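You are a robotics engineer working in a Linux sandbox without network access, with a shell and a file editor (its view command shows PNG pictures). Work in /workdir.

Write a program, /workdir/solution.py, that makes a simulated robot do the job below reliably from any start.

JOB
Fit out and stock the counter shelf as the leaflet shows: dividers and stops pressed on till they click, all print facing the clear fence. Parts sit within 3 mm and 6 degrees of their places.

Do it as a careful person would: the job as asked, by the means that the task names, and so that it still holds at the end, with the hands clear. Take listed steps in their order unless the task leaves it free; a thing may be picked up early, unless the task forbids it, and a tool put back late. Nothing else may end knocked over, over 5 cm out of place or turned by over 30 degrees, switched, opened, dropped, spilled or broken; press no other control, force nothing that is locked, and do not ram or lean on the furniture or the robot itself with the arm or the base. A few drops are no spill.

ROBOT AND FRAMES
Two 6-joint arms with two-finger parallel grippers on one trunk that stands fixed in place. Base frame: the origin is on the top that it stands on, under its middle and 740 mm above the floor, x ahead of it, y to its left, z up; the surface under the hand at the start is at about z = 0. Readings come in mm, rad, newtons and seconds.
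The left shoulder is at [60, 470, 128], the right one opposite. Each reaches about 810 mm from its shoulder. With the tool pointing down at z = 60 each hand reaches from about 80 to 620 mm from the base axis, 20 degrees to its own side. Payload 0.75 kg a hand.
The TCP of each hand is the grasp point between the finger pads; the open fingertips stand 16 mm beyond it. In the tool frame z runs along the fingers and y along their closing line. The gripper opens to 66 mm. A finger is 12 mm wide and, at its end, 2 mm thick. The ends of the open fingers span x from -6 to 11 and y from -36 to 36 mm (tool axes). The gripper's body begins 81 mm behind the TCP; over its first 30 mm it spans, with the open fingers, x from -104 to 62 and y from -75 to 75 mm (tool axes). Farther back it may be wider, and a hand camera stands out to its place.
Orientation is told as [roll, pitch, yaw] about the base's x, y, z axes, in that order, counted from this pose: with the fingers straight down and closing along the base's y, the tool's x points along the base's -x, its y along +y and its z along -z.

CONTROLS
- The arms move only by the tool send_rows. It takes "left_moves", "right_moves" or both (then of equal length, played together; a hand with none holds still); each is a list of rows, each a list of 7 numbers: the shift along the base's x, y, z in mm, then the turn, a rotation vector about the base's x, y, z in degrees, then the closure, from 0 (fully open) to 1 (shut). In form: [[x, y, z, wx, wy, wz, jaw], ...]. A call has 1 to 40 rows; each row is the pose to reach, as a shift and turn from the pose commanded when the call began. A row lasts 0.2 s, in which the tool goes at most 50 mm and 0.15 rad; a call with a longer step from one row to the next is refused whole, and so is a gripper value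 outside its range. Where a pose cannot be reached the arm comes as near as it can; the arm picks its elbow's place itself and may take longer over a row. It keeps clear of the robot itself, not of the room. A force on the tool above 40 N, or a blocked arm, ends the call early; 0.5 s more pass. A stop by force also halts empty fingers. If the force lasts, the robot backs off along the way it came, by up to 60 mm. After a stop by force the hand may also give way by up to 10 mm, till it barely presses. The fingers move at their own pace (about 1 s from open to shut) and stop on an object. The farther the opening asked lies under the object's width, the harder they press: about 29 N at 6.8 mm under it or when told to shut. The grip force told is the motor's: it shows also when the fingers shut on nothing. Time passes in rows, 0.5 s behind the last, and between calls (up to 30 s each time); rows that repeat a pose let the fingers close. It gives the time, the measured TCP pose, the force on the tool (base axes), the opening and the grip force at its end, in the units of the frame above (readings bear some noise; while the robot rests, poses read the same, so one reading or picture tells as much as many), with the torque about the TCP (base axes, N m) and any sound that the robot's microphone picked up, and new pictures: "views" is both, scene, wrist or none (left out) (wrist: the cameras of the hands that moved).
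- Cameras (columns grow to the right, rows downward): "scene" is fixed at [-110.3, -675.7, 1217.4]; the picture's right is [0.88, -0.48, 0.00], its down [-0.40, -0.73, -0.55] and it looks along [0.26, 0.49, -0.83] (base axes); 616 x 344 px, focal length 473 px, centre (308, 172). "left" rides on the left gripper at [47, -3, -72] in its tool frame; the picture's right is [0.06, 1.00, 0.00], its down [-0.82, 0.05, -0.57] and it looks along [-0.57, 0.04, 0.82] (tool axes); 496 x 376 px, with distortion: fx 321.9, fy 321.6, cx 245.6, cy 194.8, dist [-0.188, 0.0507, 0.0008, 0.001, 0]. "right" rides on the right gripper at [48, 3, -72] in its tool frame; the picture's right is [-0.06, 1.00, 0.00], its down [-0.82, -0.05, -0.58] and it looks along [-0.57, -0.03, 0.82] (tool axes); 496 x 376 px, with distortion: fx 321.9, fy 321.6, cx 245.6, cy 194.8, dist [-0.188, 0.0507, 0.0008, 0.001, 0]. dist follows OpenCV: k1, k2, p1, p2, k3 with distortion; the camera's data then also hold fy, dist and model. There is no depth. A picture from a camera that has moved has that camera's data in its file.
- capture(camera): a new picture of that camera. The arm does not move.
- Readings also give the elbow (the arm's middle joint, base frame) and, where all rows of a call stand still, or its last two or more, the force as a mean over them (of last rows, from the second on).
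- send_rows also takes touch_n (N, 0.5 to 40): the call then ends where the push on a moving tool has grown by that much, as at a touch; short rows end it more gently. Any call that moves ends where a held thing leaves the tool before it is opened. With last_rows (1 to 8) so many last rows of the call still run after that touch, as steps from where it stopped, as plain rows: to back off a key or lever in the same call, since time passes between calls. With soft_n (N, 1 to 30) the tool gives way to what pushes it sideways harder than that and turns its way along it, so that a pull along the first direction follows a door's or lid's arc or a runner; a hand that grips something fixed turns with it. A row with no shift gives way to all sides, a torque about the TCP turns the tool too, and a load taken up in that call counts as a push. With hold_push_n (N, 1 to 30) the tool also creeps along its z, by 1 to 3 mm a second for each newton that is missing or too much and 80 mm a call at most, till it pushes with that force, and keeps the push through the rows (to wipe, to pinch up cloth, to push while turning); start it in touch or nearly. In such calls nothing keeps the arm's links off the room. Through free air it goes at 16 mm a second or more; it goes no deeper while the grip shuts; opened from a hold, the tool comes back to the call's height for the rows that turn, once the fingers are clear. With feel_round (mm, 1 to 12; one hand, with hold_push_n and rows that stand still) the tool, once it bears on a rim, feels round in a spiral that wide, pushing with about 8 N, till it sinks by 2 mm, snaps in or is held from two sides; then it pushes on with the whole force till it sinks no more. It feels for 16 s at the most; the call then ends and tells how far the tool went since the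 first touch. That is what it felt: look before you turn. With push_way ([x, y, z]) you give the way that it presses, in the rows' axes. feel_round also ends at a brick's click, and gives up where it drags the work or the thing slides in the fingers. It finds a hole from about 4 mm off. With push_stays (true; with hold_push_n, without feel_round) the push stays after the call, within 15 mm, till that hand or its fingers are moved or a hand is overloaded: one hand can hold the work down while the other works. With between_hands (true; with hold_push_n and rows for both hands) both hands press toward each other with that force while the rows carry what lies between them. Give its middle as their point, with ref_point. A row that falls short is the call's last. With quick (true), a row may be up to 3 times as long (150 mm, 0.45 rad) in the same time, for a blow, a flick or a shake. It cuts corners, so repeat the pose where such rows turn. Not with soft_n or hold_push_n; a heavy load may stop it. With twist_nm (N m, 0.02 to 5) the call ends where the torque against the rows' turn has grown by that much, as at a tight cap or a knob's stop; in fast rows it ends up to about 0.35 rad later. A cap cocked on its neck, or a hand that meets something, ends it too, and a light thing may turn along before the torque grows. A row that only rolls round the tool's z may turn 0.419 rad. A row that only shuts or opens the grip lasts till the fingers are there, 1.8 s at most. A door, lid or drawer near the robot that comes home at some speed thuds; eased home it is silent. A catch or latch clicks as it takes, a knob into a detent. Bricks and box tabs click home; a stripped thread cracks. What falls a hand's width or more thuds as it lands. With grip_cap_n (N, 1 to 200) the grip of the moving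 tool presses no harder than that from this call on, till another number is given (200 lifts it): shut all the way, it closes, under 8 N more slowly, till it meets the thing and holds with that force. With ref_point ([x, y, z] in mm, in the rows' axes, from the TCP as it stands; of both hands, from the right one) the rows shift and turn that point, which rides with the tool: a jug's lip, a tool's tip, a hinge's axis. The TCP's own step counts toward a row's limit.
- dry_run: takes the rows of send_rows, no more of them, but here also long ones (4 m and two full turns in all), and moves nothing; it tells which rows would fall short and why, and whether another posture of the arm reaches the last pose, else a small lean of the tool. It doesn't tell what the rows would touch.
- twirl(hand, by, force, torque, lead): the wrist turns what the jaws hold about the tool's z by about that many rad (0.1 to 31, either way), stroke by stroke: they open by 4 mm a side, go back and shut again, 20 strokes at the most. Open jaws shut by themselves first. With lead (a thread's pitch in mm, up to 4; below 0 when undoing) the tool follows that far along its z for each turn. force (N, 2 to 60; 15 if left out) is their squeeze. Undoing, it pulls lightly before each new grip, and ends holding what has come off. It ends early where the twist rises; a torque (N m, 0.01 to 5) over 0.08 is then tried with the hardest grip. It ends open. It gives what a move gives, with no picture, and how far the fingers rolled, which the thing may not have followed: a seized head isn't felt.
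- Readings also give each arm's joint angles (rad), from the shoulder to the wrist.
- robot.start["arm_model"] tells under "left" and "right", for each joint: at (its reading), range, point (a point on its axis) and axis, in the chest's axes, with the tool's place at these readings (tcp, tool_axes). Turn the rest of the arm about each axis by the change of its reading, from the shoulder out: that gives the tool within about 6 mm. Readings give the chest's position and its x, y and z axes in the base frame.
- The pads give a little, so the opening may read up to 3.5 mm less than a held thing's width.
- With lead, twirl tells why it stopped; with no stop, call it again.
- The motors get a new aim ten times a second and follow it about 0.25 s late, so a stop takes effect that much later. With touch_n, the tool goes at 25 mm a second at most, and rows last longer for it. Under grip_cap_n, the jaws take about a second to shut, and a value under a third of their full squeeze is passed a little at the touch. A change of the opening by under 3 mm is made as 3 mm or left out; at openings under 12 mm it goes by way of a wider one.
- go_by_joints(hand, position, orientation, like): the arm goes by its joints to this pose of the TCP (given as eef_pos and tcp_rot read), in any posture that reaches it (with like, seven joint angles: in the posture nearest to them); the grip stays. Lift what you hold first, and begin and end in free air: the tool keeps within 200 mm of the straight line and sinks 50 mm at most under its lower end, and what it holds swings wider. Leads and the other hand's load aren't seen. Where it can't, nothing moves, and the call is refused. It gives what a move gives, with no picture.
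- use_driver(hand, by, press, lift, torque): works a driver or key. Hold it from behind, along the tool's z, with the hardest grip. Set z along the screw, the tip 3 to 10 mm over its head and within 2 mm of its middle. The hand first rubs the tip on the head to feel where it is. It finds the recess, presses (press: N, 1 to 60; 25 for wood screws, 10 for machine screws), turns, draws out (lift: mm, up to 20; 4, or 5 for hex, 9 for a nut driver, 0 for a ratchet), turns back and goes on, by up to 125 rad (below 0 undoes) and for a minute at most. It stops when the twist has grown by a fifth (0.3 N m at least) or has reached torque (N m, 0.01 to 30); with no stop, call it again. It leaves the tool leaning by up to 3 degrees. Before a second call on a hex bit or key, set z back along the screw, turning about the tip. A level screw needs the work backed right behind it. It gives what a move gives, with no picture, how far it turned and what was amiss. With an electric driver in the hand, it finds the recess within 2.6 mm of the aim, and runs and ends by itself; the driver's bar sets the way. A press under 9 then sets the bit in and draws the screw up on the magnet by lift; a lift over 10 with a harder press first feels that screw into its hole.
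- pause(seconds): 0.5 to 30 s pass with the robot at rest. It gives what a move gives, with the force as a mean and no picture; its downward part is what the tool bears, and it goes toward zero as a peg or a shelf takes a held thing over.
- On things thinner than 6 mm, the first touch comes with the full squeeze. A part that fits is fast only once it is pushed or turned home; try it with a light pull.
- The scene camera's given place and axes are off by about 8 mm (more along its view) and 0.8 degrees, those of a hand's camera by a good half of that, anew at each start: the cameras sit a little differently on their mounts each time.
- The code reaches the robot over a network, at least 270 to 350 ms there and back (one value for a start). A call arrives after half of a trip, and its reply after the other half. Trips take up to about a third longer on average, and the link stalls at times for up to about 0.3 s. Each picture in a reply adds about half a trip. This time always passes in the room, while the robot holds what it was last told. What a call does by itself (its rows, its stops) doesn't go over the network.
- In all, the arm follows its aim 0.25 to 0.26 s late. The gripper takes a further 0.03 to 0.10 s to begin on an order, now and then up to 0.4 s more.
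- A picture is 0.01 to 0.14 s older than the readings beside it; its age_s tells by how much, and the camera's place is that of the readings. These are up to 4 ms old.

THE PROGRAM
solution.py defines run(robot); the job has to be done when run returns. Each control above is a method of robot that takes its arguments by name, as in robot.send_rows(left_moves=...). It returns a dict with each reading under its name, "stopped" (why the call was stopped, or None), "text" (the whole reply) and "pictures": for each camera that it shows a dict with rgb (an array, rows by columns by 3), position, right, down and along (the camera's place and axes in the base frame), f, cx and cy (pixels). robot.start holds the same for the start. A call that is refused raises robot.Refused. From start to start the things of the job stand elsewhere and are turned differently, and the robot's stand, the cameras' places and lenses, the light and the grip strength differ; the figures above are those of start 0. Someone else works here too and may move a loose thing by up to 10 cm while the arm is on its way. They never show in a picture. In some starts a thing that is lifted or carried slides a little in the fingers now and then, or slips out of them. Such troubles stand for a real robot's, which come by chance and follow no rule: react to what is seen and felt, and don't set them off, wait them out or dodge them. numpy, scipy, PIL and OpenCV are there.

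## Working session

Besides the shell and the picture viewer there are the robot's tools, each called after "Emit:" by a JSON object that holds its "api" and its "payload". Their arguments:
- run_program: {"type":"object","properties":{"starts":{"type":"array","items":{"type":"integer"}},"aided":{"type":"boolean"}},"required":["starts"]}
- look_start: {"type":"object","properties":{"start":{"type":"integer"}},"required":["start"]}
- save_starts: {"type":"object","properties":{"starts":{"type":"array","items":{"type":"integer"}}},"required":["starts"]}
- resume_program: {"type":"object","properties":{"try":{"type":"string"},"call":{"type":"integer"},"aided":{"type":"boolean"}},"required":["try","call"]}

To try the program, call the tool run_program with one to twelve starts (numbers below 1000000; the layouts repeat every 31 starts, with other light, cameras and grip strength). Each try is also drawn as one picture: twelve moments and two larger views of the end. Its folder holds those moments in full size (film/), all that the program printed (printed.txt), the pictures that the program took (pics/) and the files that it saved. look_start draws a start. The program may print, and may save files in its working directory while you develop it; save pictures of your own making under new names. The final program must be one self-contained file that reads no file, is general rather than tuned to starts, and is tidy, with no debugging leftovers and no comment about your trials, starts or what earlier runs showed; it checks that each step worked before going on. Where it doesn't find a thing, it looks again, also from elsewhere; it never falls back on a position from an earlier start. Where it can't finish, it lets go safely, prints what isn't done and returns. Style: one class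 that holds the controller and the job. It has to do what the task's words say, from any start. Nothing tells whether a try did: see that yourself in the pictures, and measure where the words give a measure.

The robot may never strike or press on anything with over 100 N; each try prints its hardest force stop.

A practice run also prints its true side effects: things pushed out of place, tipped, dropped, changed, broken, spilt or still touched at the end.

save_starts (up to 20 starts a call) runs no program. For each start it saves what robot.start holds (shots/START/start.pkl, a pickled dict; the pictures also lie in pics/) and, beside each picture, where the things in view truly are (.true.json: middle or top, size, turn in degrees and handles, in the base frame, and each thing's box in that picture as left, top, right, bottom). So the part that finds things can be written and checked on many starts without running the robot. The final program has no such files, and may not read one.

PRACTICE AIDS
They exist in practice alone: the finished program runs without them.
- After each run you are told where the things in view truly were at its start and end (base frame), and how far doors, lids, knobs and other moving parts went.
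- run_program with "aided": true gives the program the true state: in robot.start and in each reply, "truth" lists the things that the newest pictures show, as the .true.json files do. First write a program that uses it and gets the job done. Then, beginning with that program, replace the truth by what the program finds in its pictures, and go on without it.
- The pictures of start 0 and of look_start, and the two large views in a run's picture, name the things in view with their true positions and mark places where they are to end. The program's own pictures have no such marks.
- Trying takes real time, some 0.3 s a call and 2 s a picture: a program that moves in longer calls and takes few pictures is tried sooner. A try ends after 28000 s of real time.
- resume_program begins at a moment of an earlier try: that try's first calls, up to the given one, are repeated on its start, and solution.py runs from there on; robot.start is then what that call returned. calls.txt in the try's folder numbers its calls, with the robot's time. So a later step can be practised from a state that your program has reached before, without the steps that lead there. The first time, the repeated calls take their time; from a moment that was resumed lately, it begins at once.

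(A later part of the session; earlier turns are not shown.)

```bash
cd /workdir && cat src/f_job.py; cat dev/log.py dev/main.py
```

```text
    # ------------------------------------------------------------ planning

    def holds(self, thing, poses, grasps, rise=RISE, hands=None, releasing=False):
        """The holds (hand, grasp, pose of the thing) in which a hand can come down at these poses, easiest first."""
        solids = np.array(self.solids(thing))
        return [Record(hand=hand, grasp=grasp, pose=T) for grasp in grasps for hand in hands or self.hands for T in poses
                if reaches(hand.arm, T @ grasp.pose, grasp.width + RELEASE if releasing else grasp.opening, solids, rise)]

    def beginnings(self, thing):
        for hand in self.hands:
            if hand.held is thing:
                return [Record(hand=hand, grasp=hand.grasp, pose=self.pose_of(thing))]
        return self.holds(thing, [self.pose_of(thing)], grasps_at(thing.kind, self.pose_of(thing)))

    def endings(self, thing, seat):
        kind, rise = thing.kind, HOLDS[thing.kind].hover
        goals = [self.shelf.pose @ seat @ way for way in EITHER_WAY[:2 - (kind in PRINTED)]]
        found = [hold for hand in self.hands if hand.held is thing and fit_to_insert(kind, hand.grasp)
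                 for hold in self.holds(thing, goals, [hand.grasp], rise, [hand], True)]
        grasps = [grasp for grasp in STANDING_GRASPS[kind] if fit_to_insert(kind, grasp)]
        return found + self.holds(thing, goals, grasps, rise, None, True)

    def bare_spots(self, thing):
        """Poses on the bare table at which the thing can rest as it does now."""
        cells = plan_cells((60, -420), (560, 330), 0, 6)
        bare = (bare_table(self.views, cells) > .55).astype(np.uint8)
        room = 6 * cv2.distanceTransform(cv2.morphologyEx(bare, cv2.MORPH_CLOSE, np.ones((3, 3))), cv2.DIST_L2, 3)
        spots = cells[::5, ::5][room[::5, ::5] > 12 + .6 * norm(SHAPES[thing.kind].high[:2])]
        upright = stands(self.pose_of(thing)) if thing.base is None else standing_grasp(thing.kind, thing.base.grasp)
        solids, resting = np.array(self.solids(thing)), np.eye(4) if upright else lying(thing.kind)
        for spot in sorted(spots, key=lambda spot: norm(spot[:2] - (280, 0))):
            for degrees in range(0, 360, 30):
                T = on_table(*spot[:2], degrees) @ resting
                if clearance(solids_of(thing.kind, T), solids) > 18:
                    yield T

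    def relay(self, thing, firsts, lasts):
        """A first hold and a spot on the table where it can leave the thing for one of the last holds, or None."""
        solids = np.array(self.solids(thing))
        for T in itertools.islice(self.bare_spots(thing), 700):
            if any(reaches(last.hand.arm, T @ last.grasp.pose, last.grasp.opening, solids, room=8) for last in lasts):
                for first in firsts:
                    if reaches(first.hand.arm, T @ first.grasp.pose, first.grasp.opening, solids, room=6):
                        return first, T
        return None

    def best_way(self, thing, firsts, lasts):
        """The cheapest way from a first hold to a last: direct, from hand to hand, or by a spot on the table."""
        pairs = sorted(itertools.product(firsts, lasts), key=lambda pair: pair[0].grasp.cost + pair[1].grasp.cost)
        way = Record(thing=thing, cost=np.inf, first=None, last=None, meeting=None, spot=None)
        for first, last in pairs:
            if first.hand is last.hand and first.grasp is last.grasp:
                way.cost, way.first, way.last = 2 * first.grasp.cost, first, last
                break
        upright = firsts and standing_grasp(thing.kind, firsts[0].grasp)
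        if upright and thing.kind not in PANELS and pairs and DETOUR + sum(h.grasp.cost for h in pairs[0]) < way.cost:
            if found := self.relay(thing, firsts[:8], lasts[:8]):
                way.cost, (way.first, way.spot) = DETOUR + found[0].grasp.cost + lasts[0].grasp.cost, found
        pairs = [(first, last) for first, last in pairs if first.hand is not last.hand
                 and DETOUR + first.grasp.cost + last.grasp.cost < way.cost]
        for first, last in itertools.islice((pair for pair in pairs[:6000] if can_share(*pair)), 30):
            meeting = find_meeting(first, last, np.array(self.solids(thing)))
            if meeting is not None:
                return Record(thing=thing, cost=DETOUR + first.grasp.cost + last.grasp.cost, first=first, last=last,
                              meeting=meeting, spot=None)
        if way.first is None and firsts and thing.kind not in PANELS:
            grasps = (STANDING_GRASPS if upright else LYING_GRASPS)[thing.kind][:6]
            takers = [Record(hand=self.other(firsts[0].hand), grasp=grasp) for grasp in grasps]
            if found := self.relay(thing, firsts[:8], takers):
                way.cost, (way.first, way.spot) = 10 * DETOUR, found
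        return way

    def plan(self, kind, seats):
        """The best way to fill one of the seats, beginning with the one that is hardest to reach."""
        things = [thing for thing in self.things if thing.kind == kind and not thing.lost and thing.base is not self.shelf]
        things = [hand.held for hand in self.hands if hand.held] or things
        require(things, f'a {kind} was not found')
        if not things[0].print_known:
            self.read_print(things[0])
        lasts = min((self.endings(things[0], seat) for seat in seats), key=len)
        require(lasts, f'no hand reaches the place of the {kind}')
        way = None
        for thing, firsts in sorted(((thing, self.beginnings(thing)) for thing in things), key=lambda t: -len(t[1])):
            if way is None or way.cost > DETOUR:
                way = min([self.best_way(thing, firsts, lasts)] + ([way] if way else []), key=lambda way: way.cost)
        require(way.first, f'there is no way to bring the {kind} to its place')
        way.seat = inverse(self.shelf.pose) @ (way.last or lasts[0]).pose
        return way

    # ------------------------------------------------------------ handling

    def grips(self, hand):
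        return max(1.0, hand.grasp.width - 6) < hand.opening < hand.grasp.width + 4

    def close_on(self, hand, thing, grasp):
        """Takes the open fingers to the thing and shuts them on it."""
        goal = self.pose_of(thing) @ grasp.pose
        require(self.glide(hand, goal, 8), f'the way to the {thing.kind} is blocked')
        self.settle(hand, goal, within=FAIR)
        T, hand.grasp = self.pose_of(thing), grasp
        in_hand = inverse(self.pose_of(hand)) @ T
        self.set_opening(hand, 0)
        self.send(hand, [hand.aim] * 2)
        if not self.grips(hand):
            self.set_opening(hand, grasp.opening)
            require(False, f'the fingers missed the {thing.kind}')
        hand.held, thing.base, thing.pose = thing, hand, pinched(in_hand, grasp)

    def let_go(self, hand, way):
        """Opens the fingers a little and draws them back by this shift."""
        hand.held = None
        self.set_opening(hand, hand.grasp.width + RELEASE)
        self.glide(hand, shift(*way) @ self.pose_of(hand))

    def pick_up(self, hand, thing, grasp):
        self.park(self.other(hand))
        require(self.travel(hand, shift(z=RISE) @ self.pose_of(thing) @ grasp.pose), f'no path to the {thing.kind}')
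        self.set_opening(hand, grasp.opening)
        self.expect(self.capture(hand), thing)
        above = shift(z=.7 * RISE) @ self.pose_of(thing) @ grasp.pose
        require(self.glide(hand, above), f'the {thing.kind} is out of reach')
        self.settle(hand, above, within=FAIR)
        self.expect(self.capture(hand), thing)
        self.close_on(hand, thing, grasp)
        require(self.glide(hand, shift(z=RISE) @ self.pose_of(hand), 8) and self.grips(hand),
                f'the {thing.kind} was not lifted')

    def look_at_load(self, hand, views):
        """Corrects the pose of what the hand holds by these views, the first of which is its own."""
        thing = hand.held
        require(self.grips(hand), f'the {thing.kind} has left the fingers')
        for scale, tries in ((.25, 4), (1, 12), (3, 40))[len(views) - 1:]:
            if self.refit(views, thing, IN_HAND * (scale, 1, scale, 1, scale, 1), tries):
                break
        hand.grasp = held_grasp(hand.grasp, thing.pose)

    def hand_over(self, giver, grasp, meeting):
        thing, taker = giver.held, self.other(giver)
        self.park(taker)
        require(self.travel(giver, meeting @ inverse(thing.pose)), 'no path to where the hands meet')
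        self.look_at_load(giver, [self.capture(giver)])
        self.set_opening(taker, grasp.opening)
        for move, back in ((self.travel, 1.5 * RISE), (self.glide, .8 * RISE)):
            require(move(taker, self.pose_of(thing) @ grasp.pose @ shift(z=-back)), f'no path to the held {thing.kind}')
            require(self.refit([self.capture(taker)], thing, IN_OTHER_HAND, 14), f'the held {thing.kind} is not seen')
        self.close_on(taker, thing, grasp)
        self.let_go(giver, -RISE * self.pose_of(giver)[:3, 2])
        self.park(giver)

    def set_down(self, hand, spot):
        thing = hand.held
        self.park(self.other(hand))
        require(self.travel(hand, shift(z=RISE) @ spot @ inverse(thing.pose)), f'no path to set the {thing.kind} down')
        self.look_at_load(hand, [self.capture(hand)])
        for height in (6, -2):
            self.glide(hand, shift(z=height) @ spot @ inverse(thing.pose), 8)
        self.put(thing, shift(*(self.pose_of(thing) - spot)[:2, 3]) @ spot, None)
        self.let_go(hand, UP * RISE)

    # ------------------------------------------------------------ fitting

    def over(self, hand, seat, height):
        """The tool's pose that holds its load this high over the seat."""
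        return self.shelf.pose @ shift(z=height) @ seat @ inverse(hand.held.pose)

    def height_over(self, thing, seat):
        return (inverse(self.shelf.pose @ seat) @ self.pose_of(thing))[2, 3]

    def call_witness(self, hand, seat):
        """Takes the other hand to where it sees the load and its seat from the side."""
        thing, foot = hand.held, (self.shelf.pose @ seat)[:3, 3]
        T, shape, shelf = self.pose_of(thing), SHAPES[thing.kind], self.shape_of(self.shelf)
        round_load, round_shelf = self.solids(thing), self.solids(self.shelf)

        def worth(view):
            aside = .1 + abs(T[:3, 1] @ unit(view.pose[:3, 3] - foot))
            return aside ** 2 * view_worth(view, shape, T, round_load) * view_worth(view, shelf, self.shelf.pose, round_shelf) ** .5

        return self.look_at(foot + UP * 15, worth)

    def measure(self, hand, witness):
        """Corrects the poses of the shelf and of the hand's load by its own view and, if there is one, the witness's."""
        own, items = self.capture(hand), (hand.held, self.shelf)
        self.expect(own, self.shelf)
        fit = witness and best_fit([witness], self.shape_of(self.shelf), self.shelf.pose, witness.pose,
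                                   1.5 * TRUE_VIEW, 6, WIDE, self.solids(self.shelf))
        if not fit or fit.score < LEAST_SCORE:
            return self.look_at_load(hand, [own])
        witness.guess = witness.pose = self.shelf.pose @ inverse(fit.pose) @ witness.pose
        self.look_at_load(hand, [own, witness])
        bodies = [Record(shape=self.shape_of(item), pose=self.pose_of(item), guess=self.pose_of(item), spread=spread,
                         blockers=self.solids(item)) for item, spread in zip(items, (IN_HAND, NEAR_GUESS))]
        fit_together(own, witness, bodies, self.pose_of(hand) @ shift(*TIP), FREE)
        for item, body in zip(items, bodies):
            self.put(item, body.pose, item.base)

    def press(self, hand, seat, force, sway=0.0):
        """Pushes the load straight down on its seat with this force; the wrist can sway it round a circle meanwhile."""
        q = solve_joints(hand.arm, self.over(hand, seat, self.height_over(hand.held, seat)), hand.q)
        q = hand.q if q is None else q
        J = jacobian_at(hand.arm, q, hand.held.pose[:3, 3])
        aim = q + hand.lead - J[2] * force / 1000 / STIFFNESS
        circle = [sway * np.array([np.cos(t), np.sin(t)]) for t in np.linspace(0, 2 * np.pi, 11) if sway]
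        swayed = [aim + np.r_[0, 0, 0, np.linalg.lstsq(J[:2, 3:5], point, rcond=.1)[0], 0] for point in circle]
        self.send(hand, [aim, *swayed, aim, aim])

    def enter(self, hand, seat, witness):
        """Lowers the load into its place, feeling round for it. False if it stays on the rim."""
        thing, entry = hand.held, HOLDS[hand.held.kind].entry
        self.measure(hand, witness)
        self.glide(hand, self.over(hand, seat, entry + 3), 6)
        self.settle(hand, self.over(hand, seat, entry + 3), thing.pose[:3, 3])
        self.glide(hand, self.over(hand, seat, entry - 4), 3)
        for sway in (0, 2, 3.5):
            if self.height_over(thing, seat) > entry - 3.5:
                self.press(hand, seat, 7, sway)
        return self.height_over(thing, seat) < entry - 3.5

    def click_home(self, hand, seat):
        clicked = False
        for force in (8, 14, 19, 24, 30):
            if not clicked:
                self.press(hand, seat, force)
                clicked = 'snap' in str(self.reply.get('heard'))
        self.press(hand, seat, 0)
        return clicked

    def insert(self, hand, seat):
        thing, hold = hand.held, HOLDS[hand.held.kind]
        self.park(self.other(hand))
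        require(self.travel(hand, self.over(hand, seat, hold.hover)), f'no path to the place of the {thing.kind}')
        self.measure(hand, None)
        if thing.kind in PACK_SIZES:
            self.glide(hand, self.over(hand, seat, hold.hover - 8))
            self.settle(hand, self.over(hand, seat, hold.hover - 8), thing.pose[:3, 3], FAIR)
        require(self.glide(hand, self.over(hand, seat, hold.entry + 9), 8), f'the place of the {thing.kind} is blocked')
        witness = self.call_witness(hand, seat)
        for _ in range(6):
            if self.enter(hand, seat, witness):
                break
            self.glide(hand, self.over(hand, seat, hold.entry + 6), 6)
            witness = witness and self.capture(witness.hand)
        else:
            require(False, f'the {thing.kind} does not go in')
        if thing.kind in CLICKING:
            require(self.click_home(hand, seat), f'the {thing.kind} did not click')
        else:
            self.glide(hand, self.over(hand, seat, -3), 4)
            require(self.height_over(thing, seat) < 2.5, f'the {thing.kind} does not go home')
        thing.base, thing.pose = self.shelf, seat
        self.let_go(hand, UP * RISE)

    # ------------------------------------------------------------ the job

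    def free_seats(self, kind):
        taken = [thing.pose[0, 3] for thing in self.things if thing.kind == kind and thing.base is self.shelf]
        return [seat for seat in PLACES[kind] if all(abs(seat[0, 3] - x) > 10 for x in taken)]

    def advance(self, kind):
        """Brings one part to its place, or to where the other hand can take it."""
        way = self.plan(kind, self.free_seats(kind))
        hand = way.first.hand
        if hand.held is None:
            self.pick_up(hand, way.thing, way.first.grasp)
        if way.spot is not None:
            return self.set_down(hand, way.spot)
        if way.meeting is not None:
            self.hand_over(hand, way.last.grasp, way.meeting)
        return self.insert(way.last.hand, way.seat)

    def recover(self):
        """After a trouble: notes what has left the fingers, lifts the hands clear and looks for what is lost."""
        for hand in self.hands:
            if hand.held and not self.grips(hand):
                self.put(hand.held, self.pose_of(hand.held), None)
                hand.held.lost, hand.held = True, None
            if lowest(self.pose_of(hand) @ hand_solids(hand)) < FLOOR:
                self.glide(hand, shift(z=RISE) @ self.pose_of(hand))
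        for widely in (False, True):
            for thing in self.things:
                if thing.lost:
                    self.search_again(thing, widely)

    def fill(self, kind):
        """Fills all seats of this kind. False if that fails again and again."""
        troubles = 0
        for _ in range(6 + 4 * len(PLACES[kind])):
            if not self.free_seats(kind) or troubles > 3 + len(PLACES[kind]):
                break
            try:
                self.advance(kind)
            except RuntimeError as trouble:
                print(f'Trouble: {trouble}.')
                troubles += 1
                self.recover()
        return not self.free_seats(kind)

    def work(self):
        self.survey()
        for kind in PLACES:
            if not self.fill(kind):
                break
        for hand in self.hands:
            self.park(hand)


def run(robot):
    ShelfFitter(robot).work()
import pickle, time
np.set_printoptions(precision=1,suppress=True,linewidth=200)
class Rec:
    """records all calls and replies"""
    def __init__(s,robot):
        s.r=robot; s.start=robot.start; s.Refused=robot.Refused; s.calls=[('start',{},robot.start)]; s.truth={}; s.npic=0
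    def __getattr__(s,name):
        f=getattr(s.r,name)
        def g(**kw):
            r=f(**kw); s.calls.append((name,kw,r)); s.npic+=len(r.get('pictures') or {}); return r
        return g
    def save(s): pickle.dump(s.calls,open('log.pkl','wb'))
def true_things(r):
    t=r.get('truth') or []
    return t if isinstance(t,list) else t['things']
LOGF=[None]
def say(*a):
    if LOGF[0] is None: LOGF[0]=open('say.txt','w')
    print(*a,file=LOGF[0],flush=True)
def save_state(j,name='state.pkl'):
    for v in j.views: v.slopes=v.tints=None
    pickle.dump({k:v for k,v in vars(j).items() if k not in('robot','reply')},open(name,'wb'))
def load_state(path,robot):
    j=ShelfFitter.__new__(ShelfFitter); vars(j).update(pickle.load(open(path,'rb'))); j.robot=robot; j.read(robot.start); return j
KIND={'counter shelf':'shelf','front fence':'fence','header board':'header','dish bar pack':'green','freshener pack':'blue','rose soap pack':'red','lane divider':'divider','back stop':'stop','panel holder':'holder'}
def true_pose(t):
    k=KIND.get(t['name']); c=t['centre']
    if k=='stop': return shift(*c)@about('z',t['yaw'])@about('x',t['tilt'])@shift(z=-21)
    return shift(c[0],c[1],t['foot_top_z'][0])@about('z',t['yaw']+(90 if k=='divider' else 0))
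def layout(C):
    out=[]
    for n,k,r in C:
        for t in true_things(r):
            if not any(o['name']==t['name'] and norm(np.array(o['centre'])-t['centre'])<5 for o in out): out.append(t)
    return out
def shot(view,name): cv2.imwrite(name+'.png',view.rgb[...,::-1])
import traceback, os, functools
def fmt(a):
    if isinstance(a,Record):
        if hasattr(a,'arm'): return a.name
        if hasattr(a,'kind'): return a.kind
        if hasattr(a,'rgb'): return f'view{getattr(a,"n","")}'
        if hasattr(a,'tips'): return f'g(x{a.tips[0]:.0f} c{a.cost:.1f})'
        if hasattr(a,'first'): return f'way({a.cost:.1f} '+' > '.join(h.hand.name+fmt(h.grasp) for h in (a.first,a.last) if h)+(' meet'+fmt(a.meeting) if a.meeting is not None else '')+(' spot'+fmt(a.spot) if a.spot is not None else '')+')'
        return '?'
    if isinstance(a,np.ndarray): return str(a[:3,3].round().astype(int)) if a.shape==(4,4) else ''
    if callable(a) or isinstance(a,(list,tuple)): return ''
    return str(a)
def instrument(j,rec,stop_at=None):
    depth=[0]; t0=time.time()
    def wrap(name,before=True):
        f=getattr(j,name)
        def g(*a,**k):
            if before: say('  '*depth[0]+f'{name}('+' '.join(map(fmt,a))+f') #{len(rec.calls)-1+rec.base} t{j.reply["t"]:.0f} r{time.time()-t0:.0f}')
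            depth[0]+=1
            try: r=f(*a,**k)
            except RuntimeError as e:
                if not hasattr(e,'told'): e.told=1; say('  '*depth[0]+'TROUBLE',e)
                raise
            finally: depth[0]-=1
            if not before or (r is not None): say('  '*depth[0]+f'{name}('+('' if before else ' '.join(map(fmt,a)))+') -> '+fmt(r))
            return r
        setattr(j,name,g)
    for n in ('survey','pick_up','hand_over','set_down','insert','recover','search_again','read_print'): wrap(n)
    for n in ('plan','enter','click_home'): wrap(n,False)
    cap=j.capture
    def capture(hand):
        v=cap(hand); v.n=rec.npic; v.truth=true_things(rec.calls[-1][2]); return v
    j.capture=capture
    last=[None]; bf=best_fit
    def best_fit_(*a,**k): last[0]=bf(*a,**k); return last[0]
    globals()['best_fit']=best_fit_
    rf=j.refit
    def refit(views,thing,spread,tries=8):
        view=views[0]; T=j.pose_of(thing); shape=j.shape_of(thing); bl=j.solids(thing); r=rf(views,thing,spread,tries); f=last[0]; d=difference(f.pose@shift(*shape.middle),T@shift(*shape.middle))
        if VERBOSE or not r: say('  '*depth[0]+f'refit {thing.kind} v{view.n}{view.hand.name[0]} {f.score:.2f}/{f.count}',d[:3],np.degrees(d[3:]),'' if r else 'FAILED')
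        im=view.__dict__.setdefault('im',view.rgb[...,::-1].copy())
        for p in project(view,apply(f.pose,shape.points[visible_samples(view,shape,f.pose,bl)]))[0]: cv2.circle(im,tuple(np.round(p).astype(int).tolist()),0,(0,255,255) if r else (0,0,255),-1)
        cv2.imwrite(f'v{view.n}.jpg',im,[1,92]); return r
    j.refit=refit
    snd=j.send
    def send(hand,aims,**o):
        r=snd(hand,aims,**o); x=j.reply
        if not r or x.get('heard'): say('  '*depth[0]+'send',hand.name,r,x['stopped'],x.get('heard'),hand.force,'OOR' if 'out of reach' in x['text'] else '',f'#{len(rec.calls)-1+rec.base}')
        return r
    j.send=send
    ms=j.measure
    def measure(hand,w):
        dump(j,f'm{rec.npic+1}.pkl',rec) if KEEP else 0
        ms(hand,w); th=hand.held; rel=inverse(j.shelf.pose)@j.pose_of(th); s=''
        T=true_things(rec.calls[-1][2]); S=[t for t in T if t['name']=='counter shelf']
        if S:
            c=apply(j.pose_of(th),SHAPES[th.kind].middle); P=[t for t in T if KIND.get(t['name'])==th.kind]
            if P:
                t=min(P,key=lambda t:norm(c-t['centre'])); s=f' true {apply(inverse(true_pose(S[0])),t["centre"])} yaw {(t["yaw"]-S[0]["yaw"]):.0f} tilt {t.get("tilt")}'
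        if w is not None:
            im=w.rgb[...,::-1].copy()
            for it in (th,j.shelf):
                sh=j.shape_of(it); Tt=j.pose_of(it)
                for p in project(w,apply(Tt,sh.points[visible_samples(w,sh,Tt,j.solids(it))]))[0]: cv2.circle(im,tuple(np.round(p).astype(int).tolist()),0,(0,255,255),-1)
            cv2.imwrite(f'v{w.n}.jpg',im,[1,92])
        say('  '*depth[0]+'measure',fmt(w),apply(rel,SHAPES[th.kind].middle),np.degrees(turn_vector(rel)),s)
    j.measure=measure
    for n in ('glide','press','settle'):
        def mk(n):
            f=getattr(j,n)
            def g(hand,*a,**k):
                n0=len(rec.calls); r=f(hand,*a,**k)
                if hand.held and VERBOSE:
                    rel=inverse(j.shelf.pose)@j.pose_of(hand.held); seat=min(PLACES[hand.held.kind],key=lambda s:abs(s[0,3]-rel[0,3])); d=rel[:3,3]-seat[:3,3]
                    if norm(d)<32: say('  '*depth[0]+n,a[1:] if n=='press' else len(rec.calls)-n0,d,f'yaw {(heading(rel)-heading(seat)+90)%180-90:.2f} F',hand.force)
                return r
            setattr(j,n,g)
        mk(n)
    adv=j.advance
    def advance(kind):
        n=len(rec.calls)-1+rec.base; say(f'== {kind} #{n}'); dump(j,f'state{n}.pkl',rec); return adv(kind)
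    j.advance=advance
VERBOSE=True; KEEP=True
def dump(j,name,rec):
    if not os.path.exists('views.pkl'):
        for v in j.views: v.slopes=v.tints=None
        pickle.dump([{**vars(v),'hand':v.hand.name} for v in j.views],open('views.pkl','wb'))
    pickle.dump(({k:v for k,v in vars(j).items() if k not in('robot','reply','views') and not callable(v)},rec.npic),open(name,'wb'))
def restore(d,n,robot):
    j=ShelfFitter.__new__(ShelfFitter); st,npic=pickle.load(open(f'{d}/state{n}.pkl','rb')); vars(j).update(st); j.robot=robot
    j.views=[Record(**{**v,'hand':j.hands[v['hand']=='right']}) for v in pickle.load(open(f'{d}/views.pkl','rb'))]
    if robot is not None: robot.base=n; robot.npic=npic; j.read(robot.start)
    return j
def run(robot):
    rec=Rec(robot); rec.base=0
    try:
        if RESUME: j=restore('/workdir/runs/'+RESUME[0],RESUME[1],rec); j.survey=lambda:None
        else: j=ShelfFitter(rec)
        instrument(j,rec)
        if ONLY:
            j.survey()
            for k in ONLY: j.fill(k)
        else: j.work()
        say('END',{k:len(j.free_seats(k)) for k in PLACES if j.free_seats(k)},len(rec.calls),rec.npic,j.reply['t'])
    except Exception: say(traceback.format_exc()); raise
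    finally: rec.save()
```

```bash
cd /workdir && ls runs | tail -15; grep -E "TROUBLE|FAILED|END|Error|False|^plan" runs/027*/say.txt | cut -c1-200 | head -120
```

```text
017_start4
018_start4
019_start4
020_start4
021_start4
022_start4
023_start4
024_start4
025_start4
026_start4
027_start0
027_start1
027_start2
027_start3
028_start1
runs/027_start0/say.txt:plan(stop ) -> way(8.0 leftg(x0 c0.0) > rightg(x0 c0.0) meet[300  14 128])
runs/027_start0/say.txt:plan(stop ) -> way(8.0 leftg(x0 c0.0) > rightg(x0 c0.0) meet[300  14 128])
runs/027_start0/say.txt:plan(stop ) -> way(9.0 leftg(x0 c1.0) > rightg(x0 c0.0) meet[370  74 129])
runs/027_start0/say.txt:plan(divider ) -> way(8.4 leftg(x0 c0.4) spot[420   0   0])
runs/027_start0/say.txt:plan(divider ) -> way(0.2 rightg(x0 c0.1) > rightg(x0 c0.1))
runs/027_start0/say.txt:plan(divider ) -> way(8.4 leftg(x0 c0.4) spot[420   0   0])
runs/027_start0/say.txt:plan(divider ) -> way(0.2 rightg(x0 c0.1) > rightg(x0 c0.1))
runs/027_start0/say.txt:plan(divider ) -> way(0.0 leftg(x0 c0.0) > leftg(x0 c0.0))
runs/027_start0/say.txt:plan(divider ) -> way(0.0 leftg(x0 c0.0) > leftg(x0 c0.0))
runs/027_start0/say.txt:plan(fence ) -> way(10.7 rightg(x85 c5.3) > rightg(x85 c5.3))
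runs/027_start0/say.txt:plan(green ) -> way(0.0 rightg(x0 c0.0) > rightg(x0 c0.0))
runs/027_start0/say.txt:plan(blue ) -> way(0.0 rightg(x0 c0.0) > rightg(x0 c0.0))
runs/027_start0/say.txt:plan(red ) -> way(0.0 rightg(x0 c0.0) > rightg(x0 c0.0))
runs/027_start0/say.txt:  TROUBLE no path to the place of the red
runs/027_start0/say.txt:plan(red ) -> way(0.0 rightg(x0 c0.0) > rightg(x0 c0.0))
runs/027_start0/say.txt:plan(header ) -> way(0.0 rightg(x0 c0.0) > rightg(x0 c0.0))
runs/027_start0/say.txt:  TROUBLE the header does not go home
runs/027_start0/say.txt:plan(header ) -> way(0.0 rightg(x0 c0.0) > rightg(x0 c0.0))
runs/027_start0/say.txt:  TROUBLE the header does not go home
runs/027_start0/say.txt:plan(header ) -> way(0.0 rightg(x0 c0.0) > rightg(x0 c0.0))
runs/027_start0/say.txt:  TROUBLE the header does not go home
runs/027_start0/say.txt:plan(header ) -> way(0.0 rightg(x0 c0.0) > rightg(x0 c0.0))
runs/027_start0/say.txt:  TROUBLE the header does not go home
runs/027_start0/say.txt:plan(header ) -> way(0.0 rightg(x-0 c0.0) > rightg(x-0 c0.0))
runs/027_start0/say.txt:  TROUBLE the header does not go home
runs/027_start0/say.txt:END {'header': 1} 626 138 1230.1
runs/027_start1/say.txt:plan(stop ) -> way(8.0 leftg(x0 c0.0) > rightg(x0 c0.0) meet[300  14 128])
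runs/027_start1/say.txt:plan(stop ) -> way(8.4 leftg(x0 c0.0) > rightg(x0 c0.4) meet[298  14 128])
runs/027_start1/say.txt:  send left False None None [ 0.8 -1.1  1.4] OOR #156
runs/027_start1/say.txt:  TROUBLE the stop is out of reach
runs/027_start1/say.txt:plan(stop ) -> way(8.4 leftg(x0 c0.0) > rightg(x0 c0.4) meet[298  14 128])
runs/027_start1/say.txt:  send left False None None [-0.4 -0.8  0.7] OOR #160
runs/027_start1/say.txt:  TROUBLE the stop is out of reach
runs/027_start1/say.txt:plan(stop ) -> way(8.4 leftg(x0 c0.0) > rightg(x0 c0.4) meet[298  14 128])
runs/027_start1/say.txt:  send left False None None [-1.3  0.8  1.4] OOR #164
runs/027_start1/say.txt:  TROUBLE the stop is out of reach
runs/027_start1/say.txt:plan(stop ) -> way(8.4 leftg(x0 c0.0) > rightg(x0 c0.4) meet[298  14 128])
runs/027_start1/say.txt:  send left False None None [ 0.1 -1.3  0.7] OOR #166
runs/027_start1/say.txt:  TROUBLE no path to the stop
runs/027_start1/say.txt:plan(stop ) -> way(8.4 leftg(x0 c0.0) > rightg(x0 c0.4) meet[298  14 128])
runs/027_start1/say.txt:  send left False None None [ 0.9 -1.1  1.7] OOR #168
runs/027_start1/say.txt:  TROUBLE no path to the stop
runs/027_start1/say.txt:plan(stop ) -> way(8.4 leftg(x0 c0.0) > rightg(x0 c0.4) meet[298  14 128])
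runs/027_start1/say.txt:  send left False None None [0.5 0.9 1.6] OOR #170
runs/027_start1/say.txt:  TROUBLE no path to the stop
runs/027_start1/say.txt:plan(stop ) -> way(8.4 leftg(x0 c0.0) > rightg(x0 c0.4) meet[298  14 128])
runs/027_start1/say.txt:  send left False None None [ 0.6 -0.8  1.9] OOR #174
runs/027_start1/say.txt:  TROUBLE the stop is out of reach
runs/027_start1/say.txt:END {'stop': 2, 'divider': 4, 'fence': 1, 'green': 1, 'blue': 1, 'red': 1, 'header': 1} 177 61 395.6
runs/027_start2/say.txt:plan(stop ) -> way(9.4 leftg(x0 c0.4) > rightg(x0 c1.0) meet[297  12 127])
runs/027_start2/say.txt:  enter(right [89  1 18] view52) -> False
runs/027_start2/say.txt:  enter(right [89  1 18] view54) -> False
runs/027_start2/say.txt:    send right False None None [-0.2 -0.6  0.3] OOR #164
runs/027_start2/say.txt:    send right False None None [ 0.5 -0.9  0.7] OOR #165
runs/027_start2/say.txt:    send right False None None [ 0.  -0.9  0.3] OOR #166
runs/027_start2/say.txt:    send right False None None [-1.7  4.   2.5] OOR #167
runs/027_start2/say.txt:  enter(right [89  1 18] view56) -> False
runs/027_start2/say.txt:  enter(right [89  1 18] view58) -> False
runs/027_start2/say.txt:    send right False None None [ 0.3 -1.1 -1.6] OOR #185
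runs/027_start2/say.txt:    send right False None None [-0.3  0.6 -1. ] OOR #186
runs/027_start2/say.txt:  enter(right [89  1 18] view60) -> False
runs/027_start2/say.txt:    send right False None None [0.1 0.9 0.2] OOR #191
runs/027_start2/say.txt:  enter(right [89  1 18] view62) -> False
runs/027_start2/say.txt:  TROUBLE the stop does not go in
runs/027_start2/say.txt:plan(stop ) -> way(9.0 rightg(x-0 c0.0) spot[300 -60   0])
runs/027_start2/say.txt:plan(stop ) -> way(2.0 rightg(x0 c1.0) > rightg(x0 c1.0))
runs/027_start2/say.txt:  click_home(right [89  1 18]) -> False
runs/027_start2/say.txt:  TROUBLE the stop did not click
runs/027_start2/say.txt:plan(stop ) -> way(0.0 rightg(x-1 c0.0) > rightg(x-1 c0.0))
runs/027_start2/say.txt:plan(stop ) -> way(80.0 rightg(x0 c0.0) spot[290 -42  10])
runs/027_start2/say.txt:plan(stop ) -> way(8.0 leftg(x0 c0.0) > rightg(x0 c0.0) meet[300  14 128])
runs/027_start2/say.txt:plan(stop ) -> way(80.0 rightg(x0 c0.0) spot[290 -42  10])
runs/027_start2/say.txt:plan(stop ) -> way(8.0 leftg(x0 c0.0) > rightg(x0 c0.0) meet[300  14 128])
runs/027_start2/say.txt:  enter(right [-79   1  18] view94) -> False
runs/027_start2/say.txt:plan(divider ) -> way(8.0 rightg(x0 c4.0) > rightg(x0 c4.0))
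runs/027_start2/say.txt:    refit divider v102r 0.37/258 [ 0.5  0.5 -3. ] [-3.7  5.   0.3] FAILED
runs/027_start2/say.txt:    refit divider v102r 0.39/241 [  1.4   2.4 -19.6] [0.8 1.3 0.3] FAILED
runs/027_start2/say.txt:plan(divider ) -> way(0.0 rightg(x0 c0.0) > rightg(x0 c0.0))
runs/027_start2/say.txt:    refit divider v107r 0.27/239 [-1.5 -1.  -5.6] [-6.6  9.   0. ] FAILED
runs/027_start2/say.txt:    refit divider v107r 0.43/250 [-1.2 -0.9  2.4] [ 0.8 -0.9 -0.1] FAILED
runs/027_start2/say.txt:  click_home(right [-134    0   18]) -> False
runs/027_start2/say.txt:  TROUBLE the divider did not click
runs/027_start2/say.txt:plan(divider ) -> way(0.0 rightg(x1 c0.0) > rightg(x1 c0.0))
runs/027_start2/say.txt:  refit shelf v108r 0.25/221 [-6.6  5.   0.6] [-0.3 -0.2  6.1] FAILED
runs/027_start2/say.txt:  TROUBLE the shelf is not where it was
runs/027_start2/say.txt:  search_again(shelf False) #476 t982 r497
runs/027_start2/say.txt:    send right False stopped in row 7 (right hand): the held thing left the tool; the commanded pose is now the measured one None [1.2 0.8 1. ]  #477
runs/027_start2/say.txt:plan(divider ) -> way(0.0 rightg(x1 c0.0) > rightg(x1 c0.0))
runs/027_start2/say.txt:  refit shelf v135r 0.01/271 [-1.9  1.6 -0.1] [-0.   0.   0.5] FAILED
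runs/027_start2/say.txt:  TROUBLE the shelf is not where it was
runs/027_start2/say.txt:  search_again(shelf False) #533 t1113 r536
runs/027_start2/say.txt:  search_again(divider False) #541 t1132 r543
runs/027_start2/say.txt:    refit divider v142r 0.20/242 [-2.6  9.  -0.5] [0.5 0.1 6.2] FAILED
runs/027_start2/say.txt:plan(divider ) -> way(0.0 rightg(x0 c0.0) > rightg(x0 c0.0))
runs/027_start2/say.txt:  refit shelf v238r 0.00/314 [-2.1  5.8 -0.4] [-0.   0.1  1.2] FAILED
runs/027_start2/say.txt:  TROUBLE the shelf is not where it was
runs/027_start2/say.txt:  search_again(shelf False) #753 t1641 r798
runs/027_start2/say.txt:plan(divider ) -> way(0.0 rightg(x0 c0.0) > rightg(x0 c0.0))
runs/027_start2/say.txt:  refit shelf v265r 0.01/265 [-2.7  5.  -0.4] [0.  0.  0.5] FAILED
runs/027_start2/say.txt:  TROUBLE the shelf is not where it was
runs/027_start2/say.txt:  search_again(shelf False) #811 t1774 r895
runs/027_start2/say.txt:plan(divider ) -> way(0.0 rightg(x0 c0.0) > rightg(x0 c0.0))
runs/027_start2/say.txt:  refit shelf v292r 0.01/278 [-4.   1.9 -0.3] [-0.  -0.   1.9] FAILED
runs/027_start2/say.txt:  TROUBLE the shelf is not where it was
runs/027_start2/say.txt:  search_again(shelf False) #869 t1908 r993
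runs/027_start2/say.txt:plan(divider ) -> way(0.0 rightg(x0 c0.0) > rightg(x0 c0.0))
runs/027_start2/say.txt:  refit shelf v319r 0.01/298 [8.3 0.2 0.4] [-0.1 -0.1  4.6] FAILED
runs/027_start2/say.txt:  TROUBLE the shelf is not where it was
runs/027_start2/say.txt:  search_again(shelf False) #927 t2042 r1090
runs/027_start2/say.txt:plan(divider ) -> way(0.0 rightg(x0 c0.0) > rightg(x0 c0.0))
runs/027_start2/say.txt:  refit shelf v346r 0.01/263 [-3.3  3.4 -0.1] [-0.  -0.   0.8] FAILED
runs/027_start2/say.txt:  TROUBLE the shelf is not where it was
runs/027_start2/say.txt:  search_again(shelf False) #985 t2176 r1185
runs/027_start2/say.txt:END {'divider': 3, 'fence': 1, 'green': 1, 'blue': 1, 'red': 1, 'header': 1} 1041 372 2303.5
runs/027_start3/say.txt:plan(stop ) -> way(8.1 leftg(x0 c0.0) > rightg(x0 c0.1) meet[299  14 128])
runs/027_start3/say.txt:plan(stop ) -> way(8.0 leftg(x0 c0.0) > rightg(x0 c0.0) meet[300  14 128])
runs/027_start3/say.txt:plan(stop ) -> way(8.4 rightg(x0 c0.4) > leftg(x0 c0.0) meet[300 -13 127])
```

View /workdir/start0/pics/000_scene.png

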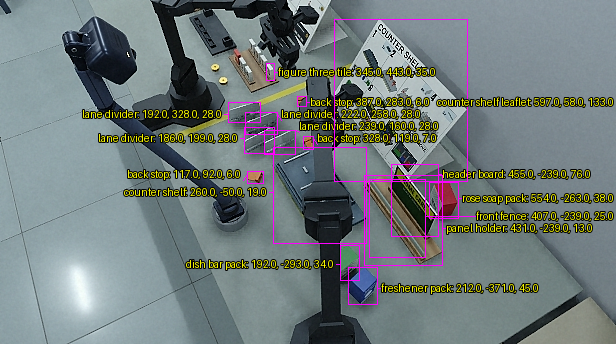

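```bash
cd /workdir && cat dev/x4.py u2.py u3.py off.py t17.py data.py
```

```text
def run(robot):
    import re
    j=ShelfFitter(robot); out=[]; rng=np.random.default_rng(1)
    for h in j.hands: j.park(h)
    t0=time.time()
    for n in range(700):
        h=j.hands[n%2]; s=SIDE[h.name]
        mode=n//2%2
        yaw=rng.uniform(-180,180); pitch=rng.choice([0,0,0,15,-15,30,-30]); z=rng.choice([20,60,100,180])
        if mode==0:
            a=rng.uniform(-40,80); d=np.array([np.cos(np.radians(a)),-s*np.sin(np.radians(a)),0]); o=np.array([60,s*470,z]); p0,p1=o+300*d,o+60*d
        else:
            y=s*rng.uniform(-100,300); p0,p1=np.array([260,y,z]),np.array([-40,y,z])
        T0=tool_pose(p0,yaw,pitch); q=natural_joints(h.model,T0)
        if q is None: continue
        start=forward(h.model,h.aim)[0]
        qs=list(np.linspace(h.q,q,5)[1:]); Ts=[forward(h.model,x)[0] for x in qs]+[tool_pose(p0+(p1-p0)*k,yaw,pitch) for k in np.linspace(0,1,31)[1:]]
        rows=[[*map(float,np.r_[e[:3],np.degrees(e[3:])]),0.] for e in [difference(T,start) for T in Ts]]
        try: r=robot.dry_run(**{h.name+'_moves':rows})
        except robot.Refused as e: say('refused',e); continue
        out.append((h.name,mode,q,Ts,r['text']))
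        if len(out)<4: say(r['text'][:1500],list(r))
    say(len(out),time.time()-t0); pickle.dump((out,[h.model for h in j.hands]),open('dry.pkl','wb'))
exec(open('data.py').read())
import re,collections
out,models=pickle.load(open('runs/028_start1/dry.pkl','rb')); arms=dict(zip(HANDS,models))
print(collections.Counter(re.sub(r'row [\d, ]+','',t).split(';')[0][5:] for *_,t in out))
D=[]
for name,mode,q,Ts,t in out:
    arm=Record(**{**vars(arms[name]),'limits':np.array([[-3,3],[-1.8,1.2],[.1,3.1],[-3,3],[-1.8,2.2],[-3.05,3.05]])})
    m=re.search(r"\(row (\d+): ([^;]*);",t)
    k=int(m.group(1))-1 if m else 99
    if m and (k<5): continue
    for i in range(4,min(k+1,34)):
        q=solve_joints(arm,Ts[i],q)
        if q is None: break
        if i==k and 'body' not in m.group(2): break
        D.append((name,mode,q,Ts[i],i==k,i==k-1 and 'body' in m.group(2)))
pickle.dump((D,arms),open('dry_d.pkl','wb'))
G=gripper_solids(66)
def cyl(T,centre,z1):
    # least horizontal distance of gripper corners below z1 from an axis
    c=np.array(list(itertools.product((-1,0,1),repeat=3))); P=np.vstack([apply(T@b,c) for b in G]); 
    return np.hypot(np.linalg.norm(P[:,:2]-centre,axis=1),np.maximum(P[:,2]-z1,0)).min()
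for name,mode,q,T,bad,last in [d for d in D if d[4]][:110]:
    s=SIDE[name]; J=forward(arms[name],q)[2]
    print(name[0],mode,T[:3,3].round(),q.round(2).tolist(),'base %.0f'%cyl(T,(60,s*470),165),'trunk %.0f'%cyl(T,(0,0),800),'upper %.0f'%clearance(T@G,[link_solid(J[1],J[2],1)],200),'wrist',J[4].round())
exec(open('data.py').read())
D,arms=pickle.load(open('dry_d.pkl','rb'))
o=[]
for name,mode,q,T,bad,last in D:
    if bad and -1.05<q[0]<1.3:
        s=SIDE[name]; J=forward(arms[name],q)[2]; c=np.array([60,s*470,0]); r=(T[:3,3]-c)*(1,1,0); u=unit(r)
        o.append((round(T[2,3]),round(np.degrees(np.arcsin(-T[:3,2]@u))),round(norm(r)),q.round(2).tolist(),(T[:3,3]-c)[:2].round().tolist(),round(norm(J[4]-J[1])),round(np.degrees(np.arctan2(T[:3,0]@np.cross(UP,u),T[:3,0]@u)))))
for x in sorted(o)[:150]: print(*x)
print(max(q[0] for n,m,q,T,b,l in D if not b and q[2]<2.3), sorted(q[0] for n,m,q,T,b,l in D if b and m==1 and q[2]<2.3)[:10])
print(forward(arms['left'],np.zeros(6))[2])
exec(open('data.py').read())
exec(open('dev/log.py').read()); RESUME=ONLY=None; exec(open('dev/main.py').read())
def calls(d): return pickle.load(open(f'runs/{d}/log.pkl','rb'))
def view_of(j,C,n,base=0):
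    """the view with picture number n; j's readings are set to that moment"""
    k=base
    for name,kw,r in C[1:]:
        if name=='send_rows': j.read(r)
        if name=='capture':
            k+=1
            if k==n:
                j.robot=Replay(None); j.robot.next=r; v=ShelfFitter.capture(j,j.hands[kw['camera']=='right']); v.n=n; v.truth=true_things(r); return v
def crop(v,items,centre,r=45,s=6):
    im=cv2.resize(v.rgb[...,::-1],None,fx=s,fy=s,interpolation=cv2.INTER_CUBIC)
    for sh,T,bl in items:
        for p in project(v,apply(T,sh.points[visible_samples(v,sh,T,bl)]))[0]: cv2.circle(im,tuple(np.round((p+.5)*s-.5).astype(int).tolist()),1,(0,255,255),-1)
    c=project(v,np.array(centre,float))[0]; x,y=np.clip(c-r,0,(496-2*r,376-2*r)).astype(int)
    return im[y*s:(y+2*r)*s,x*s:(x+2*r)*s]
exec(open('data.py').read())
import json
S=pickle.load(open('shots/0/start.pkl','rb')); arms={h:make_arm(S['arm_model'][h],np.array([0,0,128.])) for h in HANDS}
BASES=[solid(shift(60,s*470),(-75,-75,0),(75,75,12)) for s in (1,-1)]+[solid(shift(60,s*470),(-50,-50,0),(50,50,165)) for s in (1,-1)]
def lay(n):
    T={}
    for f in glob.glob(f'shots/{n}/pics/*.true.json'):
        for t in json.load(open(f))['things']: T[(t['name'],tuple(t['centre']))]=t
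    return [Record(kind=KIND[t['name']],pose=true_pose(t)) for t in T.values() if t['name'] in KIND]
LG=lying_grasps()
for n in range(int(sys.argv[1]),31,2):
    TH=lay(n); sh=[t for t in TH if t.kind=='shelf'][0]; o=[]
    def sol(but): return [s for t in TH if t.kind in SHAPES and t is not but for s in solids_of(t.kind,t.pose)]+[solid(t.pose@shift(0,-96)@about('x',-28),(-218,-3,0),(218,90,303)) for t in TH if t.kind=='leaflet']+TRUNK+BASES
    def ok(h,T,g,k,so,release=False): return reaches(arms[h],T@g.pose,HOLDS[k].rise,g.width+8 if release else g.opening,so)
    def first(h,Ts,G,k,so,release=False):
        for g in G:
            if any(ok(h,T,g,k,so,release) for T in Ts): return g
    f=lambda g:'--' if g is None else f'{g.cost:.0f}'
    for k in PLACES:
        src=[t for t in TH if t.kind==k]; part=[]
        G=GRASPS[k]
        if k in('stop','divider'):
            for t in src: part.append('/'.join(f(first(h,[t.pose],LG if k=='stop' else G,k,sol(t))) for h in HANDS))
            part.append('>')
            for t in src: TH.remove(t)
            for P in PLACES[k]: part.append('/'.join(f(first(h,[sh.pose@P],G,k,sol(None),True)) for h in HANDS))
            TH+=[Record(kind=k,pose=sh.pose@P) for P in PLACES[k]]
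        elif src:
            t=src[0]; so=sol(t); goals=[sh.pose@PLACES[k][0]@E for E in (EITHER_WAY if k in UNPRINTED else EITHER_WAY[:1])]
            g=next((g for g in G if ok('right',t.pose,g,k,so) and any(ok('right',T,g,k,so,True) for T in goals)),None)
            part.append(f(g))
            if g is None or g.cost>3: part.append('('+'/'.join(f(first(h,[t.pose],G,k,so)) for h in HANDS)+'>'+'/'.join(f(first(h,goals,G,k,so,True)) for h in HANDS)+')')
            t.pose=goals[0]
        o.append(k[:2]+' '+' '.join(part))
    print(n,' | '.join(o),flush=True)
import pickle,glob,os,numpy as np,build,time,sys
from mont import mont
exec(build.source())
np.set_printoptions(precision=1,suppress=True,linewidth=200)
KIND={'counter shelf':'shelf','front fence':'fence','header board':'header','dish bar pack':'green','freshener pack':'blue','rose soap pack':'red','lane divider':'divider','back stop':'stop','panel holder':'holder','counter shelf leaflet':'leaflet','offer sign leaflet':'leaflet'}
def true_things(r):
    t=r.get('truth') or []
    return t if isinstance(t,list) else t['things']
def true_pose(t):
    k=KIND.get(t['name']); c=t['centre']
    if k=='stop': return shift(*c)@about('z',t['yaw'])@about('x',t['tilt'])@shift(z=-21)
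    return shift(c[0],c[1],t['foot_top_z'][0])@about('z',t['yaw']+(90 if k=='divider' else 0))
def layout(C):
    out=[]
    for n,k,r in C:
        for t in true_things(r):
            if not any(o['name']==t['name'] and norm(np.array(o['centre'])-t['centre'])<5 for o in out): out.append(t)
    return out
class Replay:
    def __init__(s,start): s.start=start; s.next=None
    def capture(s,camera): return s.next
def load(d):
    """job, views (fingers calibrated, arm not), layout"""
    C=pickle.load(open(d+'/log.pkl','rb')); rp=Replay(C[0][2]); j=ShelfFitter(rp); V=[]; done=set()
    for n,k,r in C[1:]:
        if n=='send_rows': j.read(r)
        if n=='capture':
            h=j.hands[k['camera']]; rp.next=r
            if h.name not in done: done.add(h.name); assert j.find_fingers(h)
            else: V.append(j.capture(h))
    return j,V,layout(C)
def draw(im,view,kind,T,col=(0,255,255),s=1):
    sh=SHAPES[kind]; i=visible_samples(view,sh,T,[])
    for p in project(view,apply(T,sh.points[i]))[0]: cv2.circle(im,tuple(np.round((p+.5)*s-.5).astype(int).tolist()),0,col,-1)
    return im
def bgr(view,s=1): return cv2.resize(view.rgb[...,::-1],None,fx=s,fy=s,interpolation=cv2.INTER_CUBIC) if s!=1 else view.rgb[...,::-1].copy()
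SURVEYS=sorted(glob.glob('runs/011_start*'))
def load_cal(d):
    j,V,L=load(d); E,Ts=pickle.load(open(d+'/cal.pkl','rb'))
    for h,e in zip(j.hands.values(),E): h.errors=e; h.arm=corrected_arm(h,e)
    for v in V: v.pose=forward(v.hand.arm,v.q)[0]@v.hand.camera
    T=true_pose([t for t in L if t['name']=='counter shelf'][0]); G=Ts@inverse(T)
    return j,V,[Record(kind=KIND.get(t['name'],t['name']),pose=G@true_pose(t),t=t) for t in L],Ts
```

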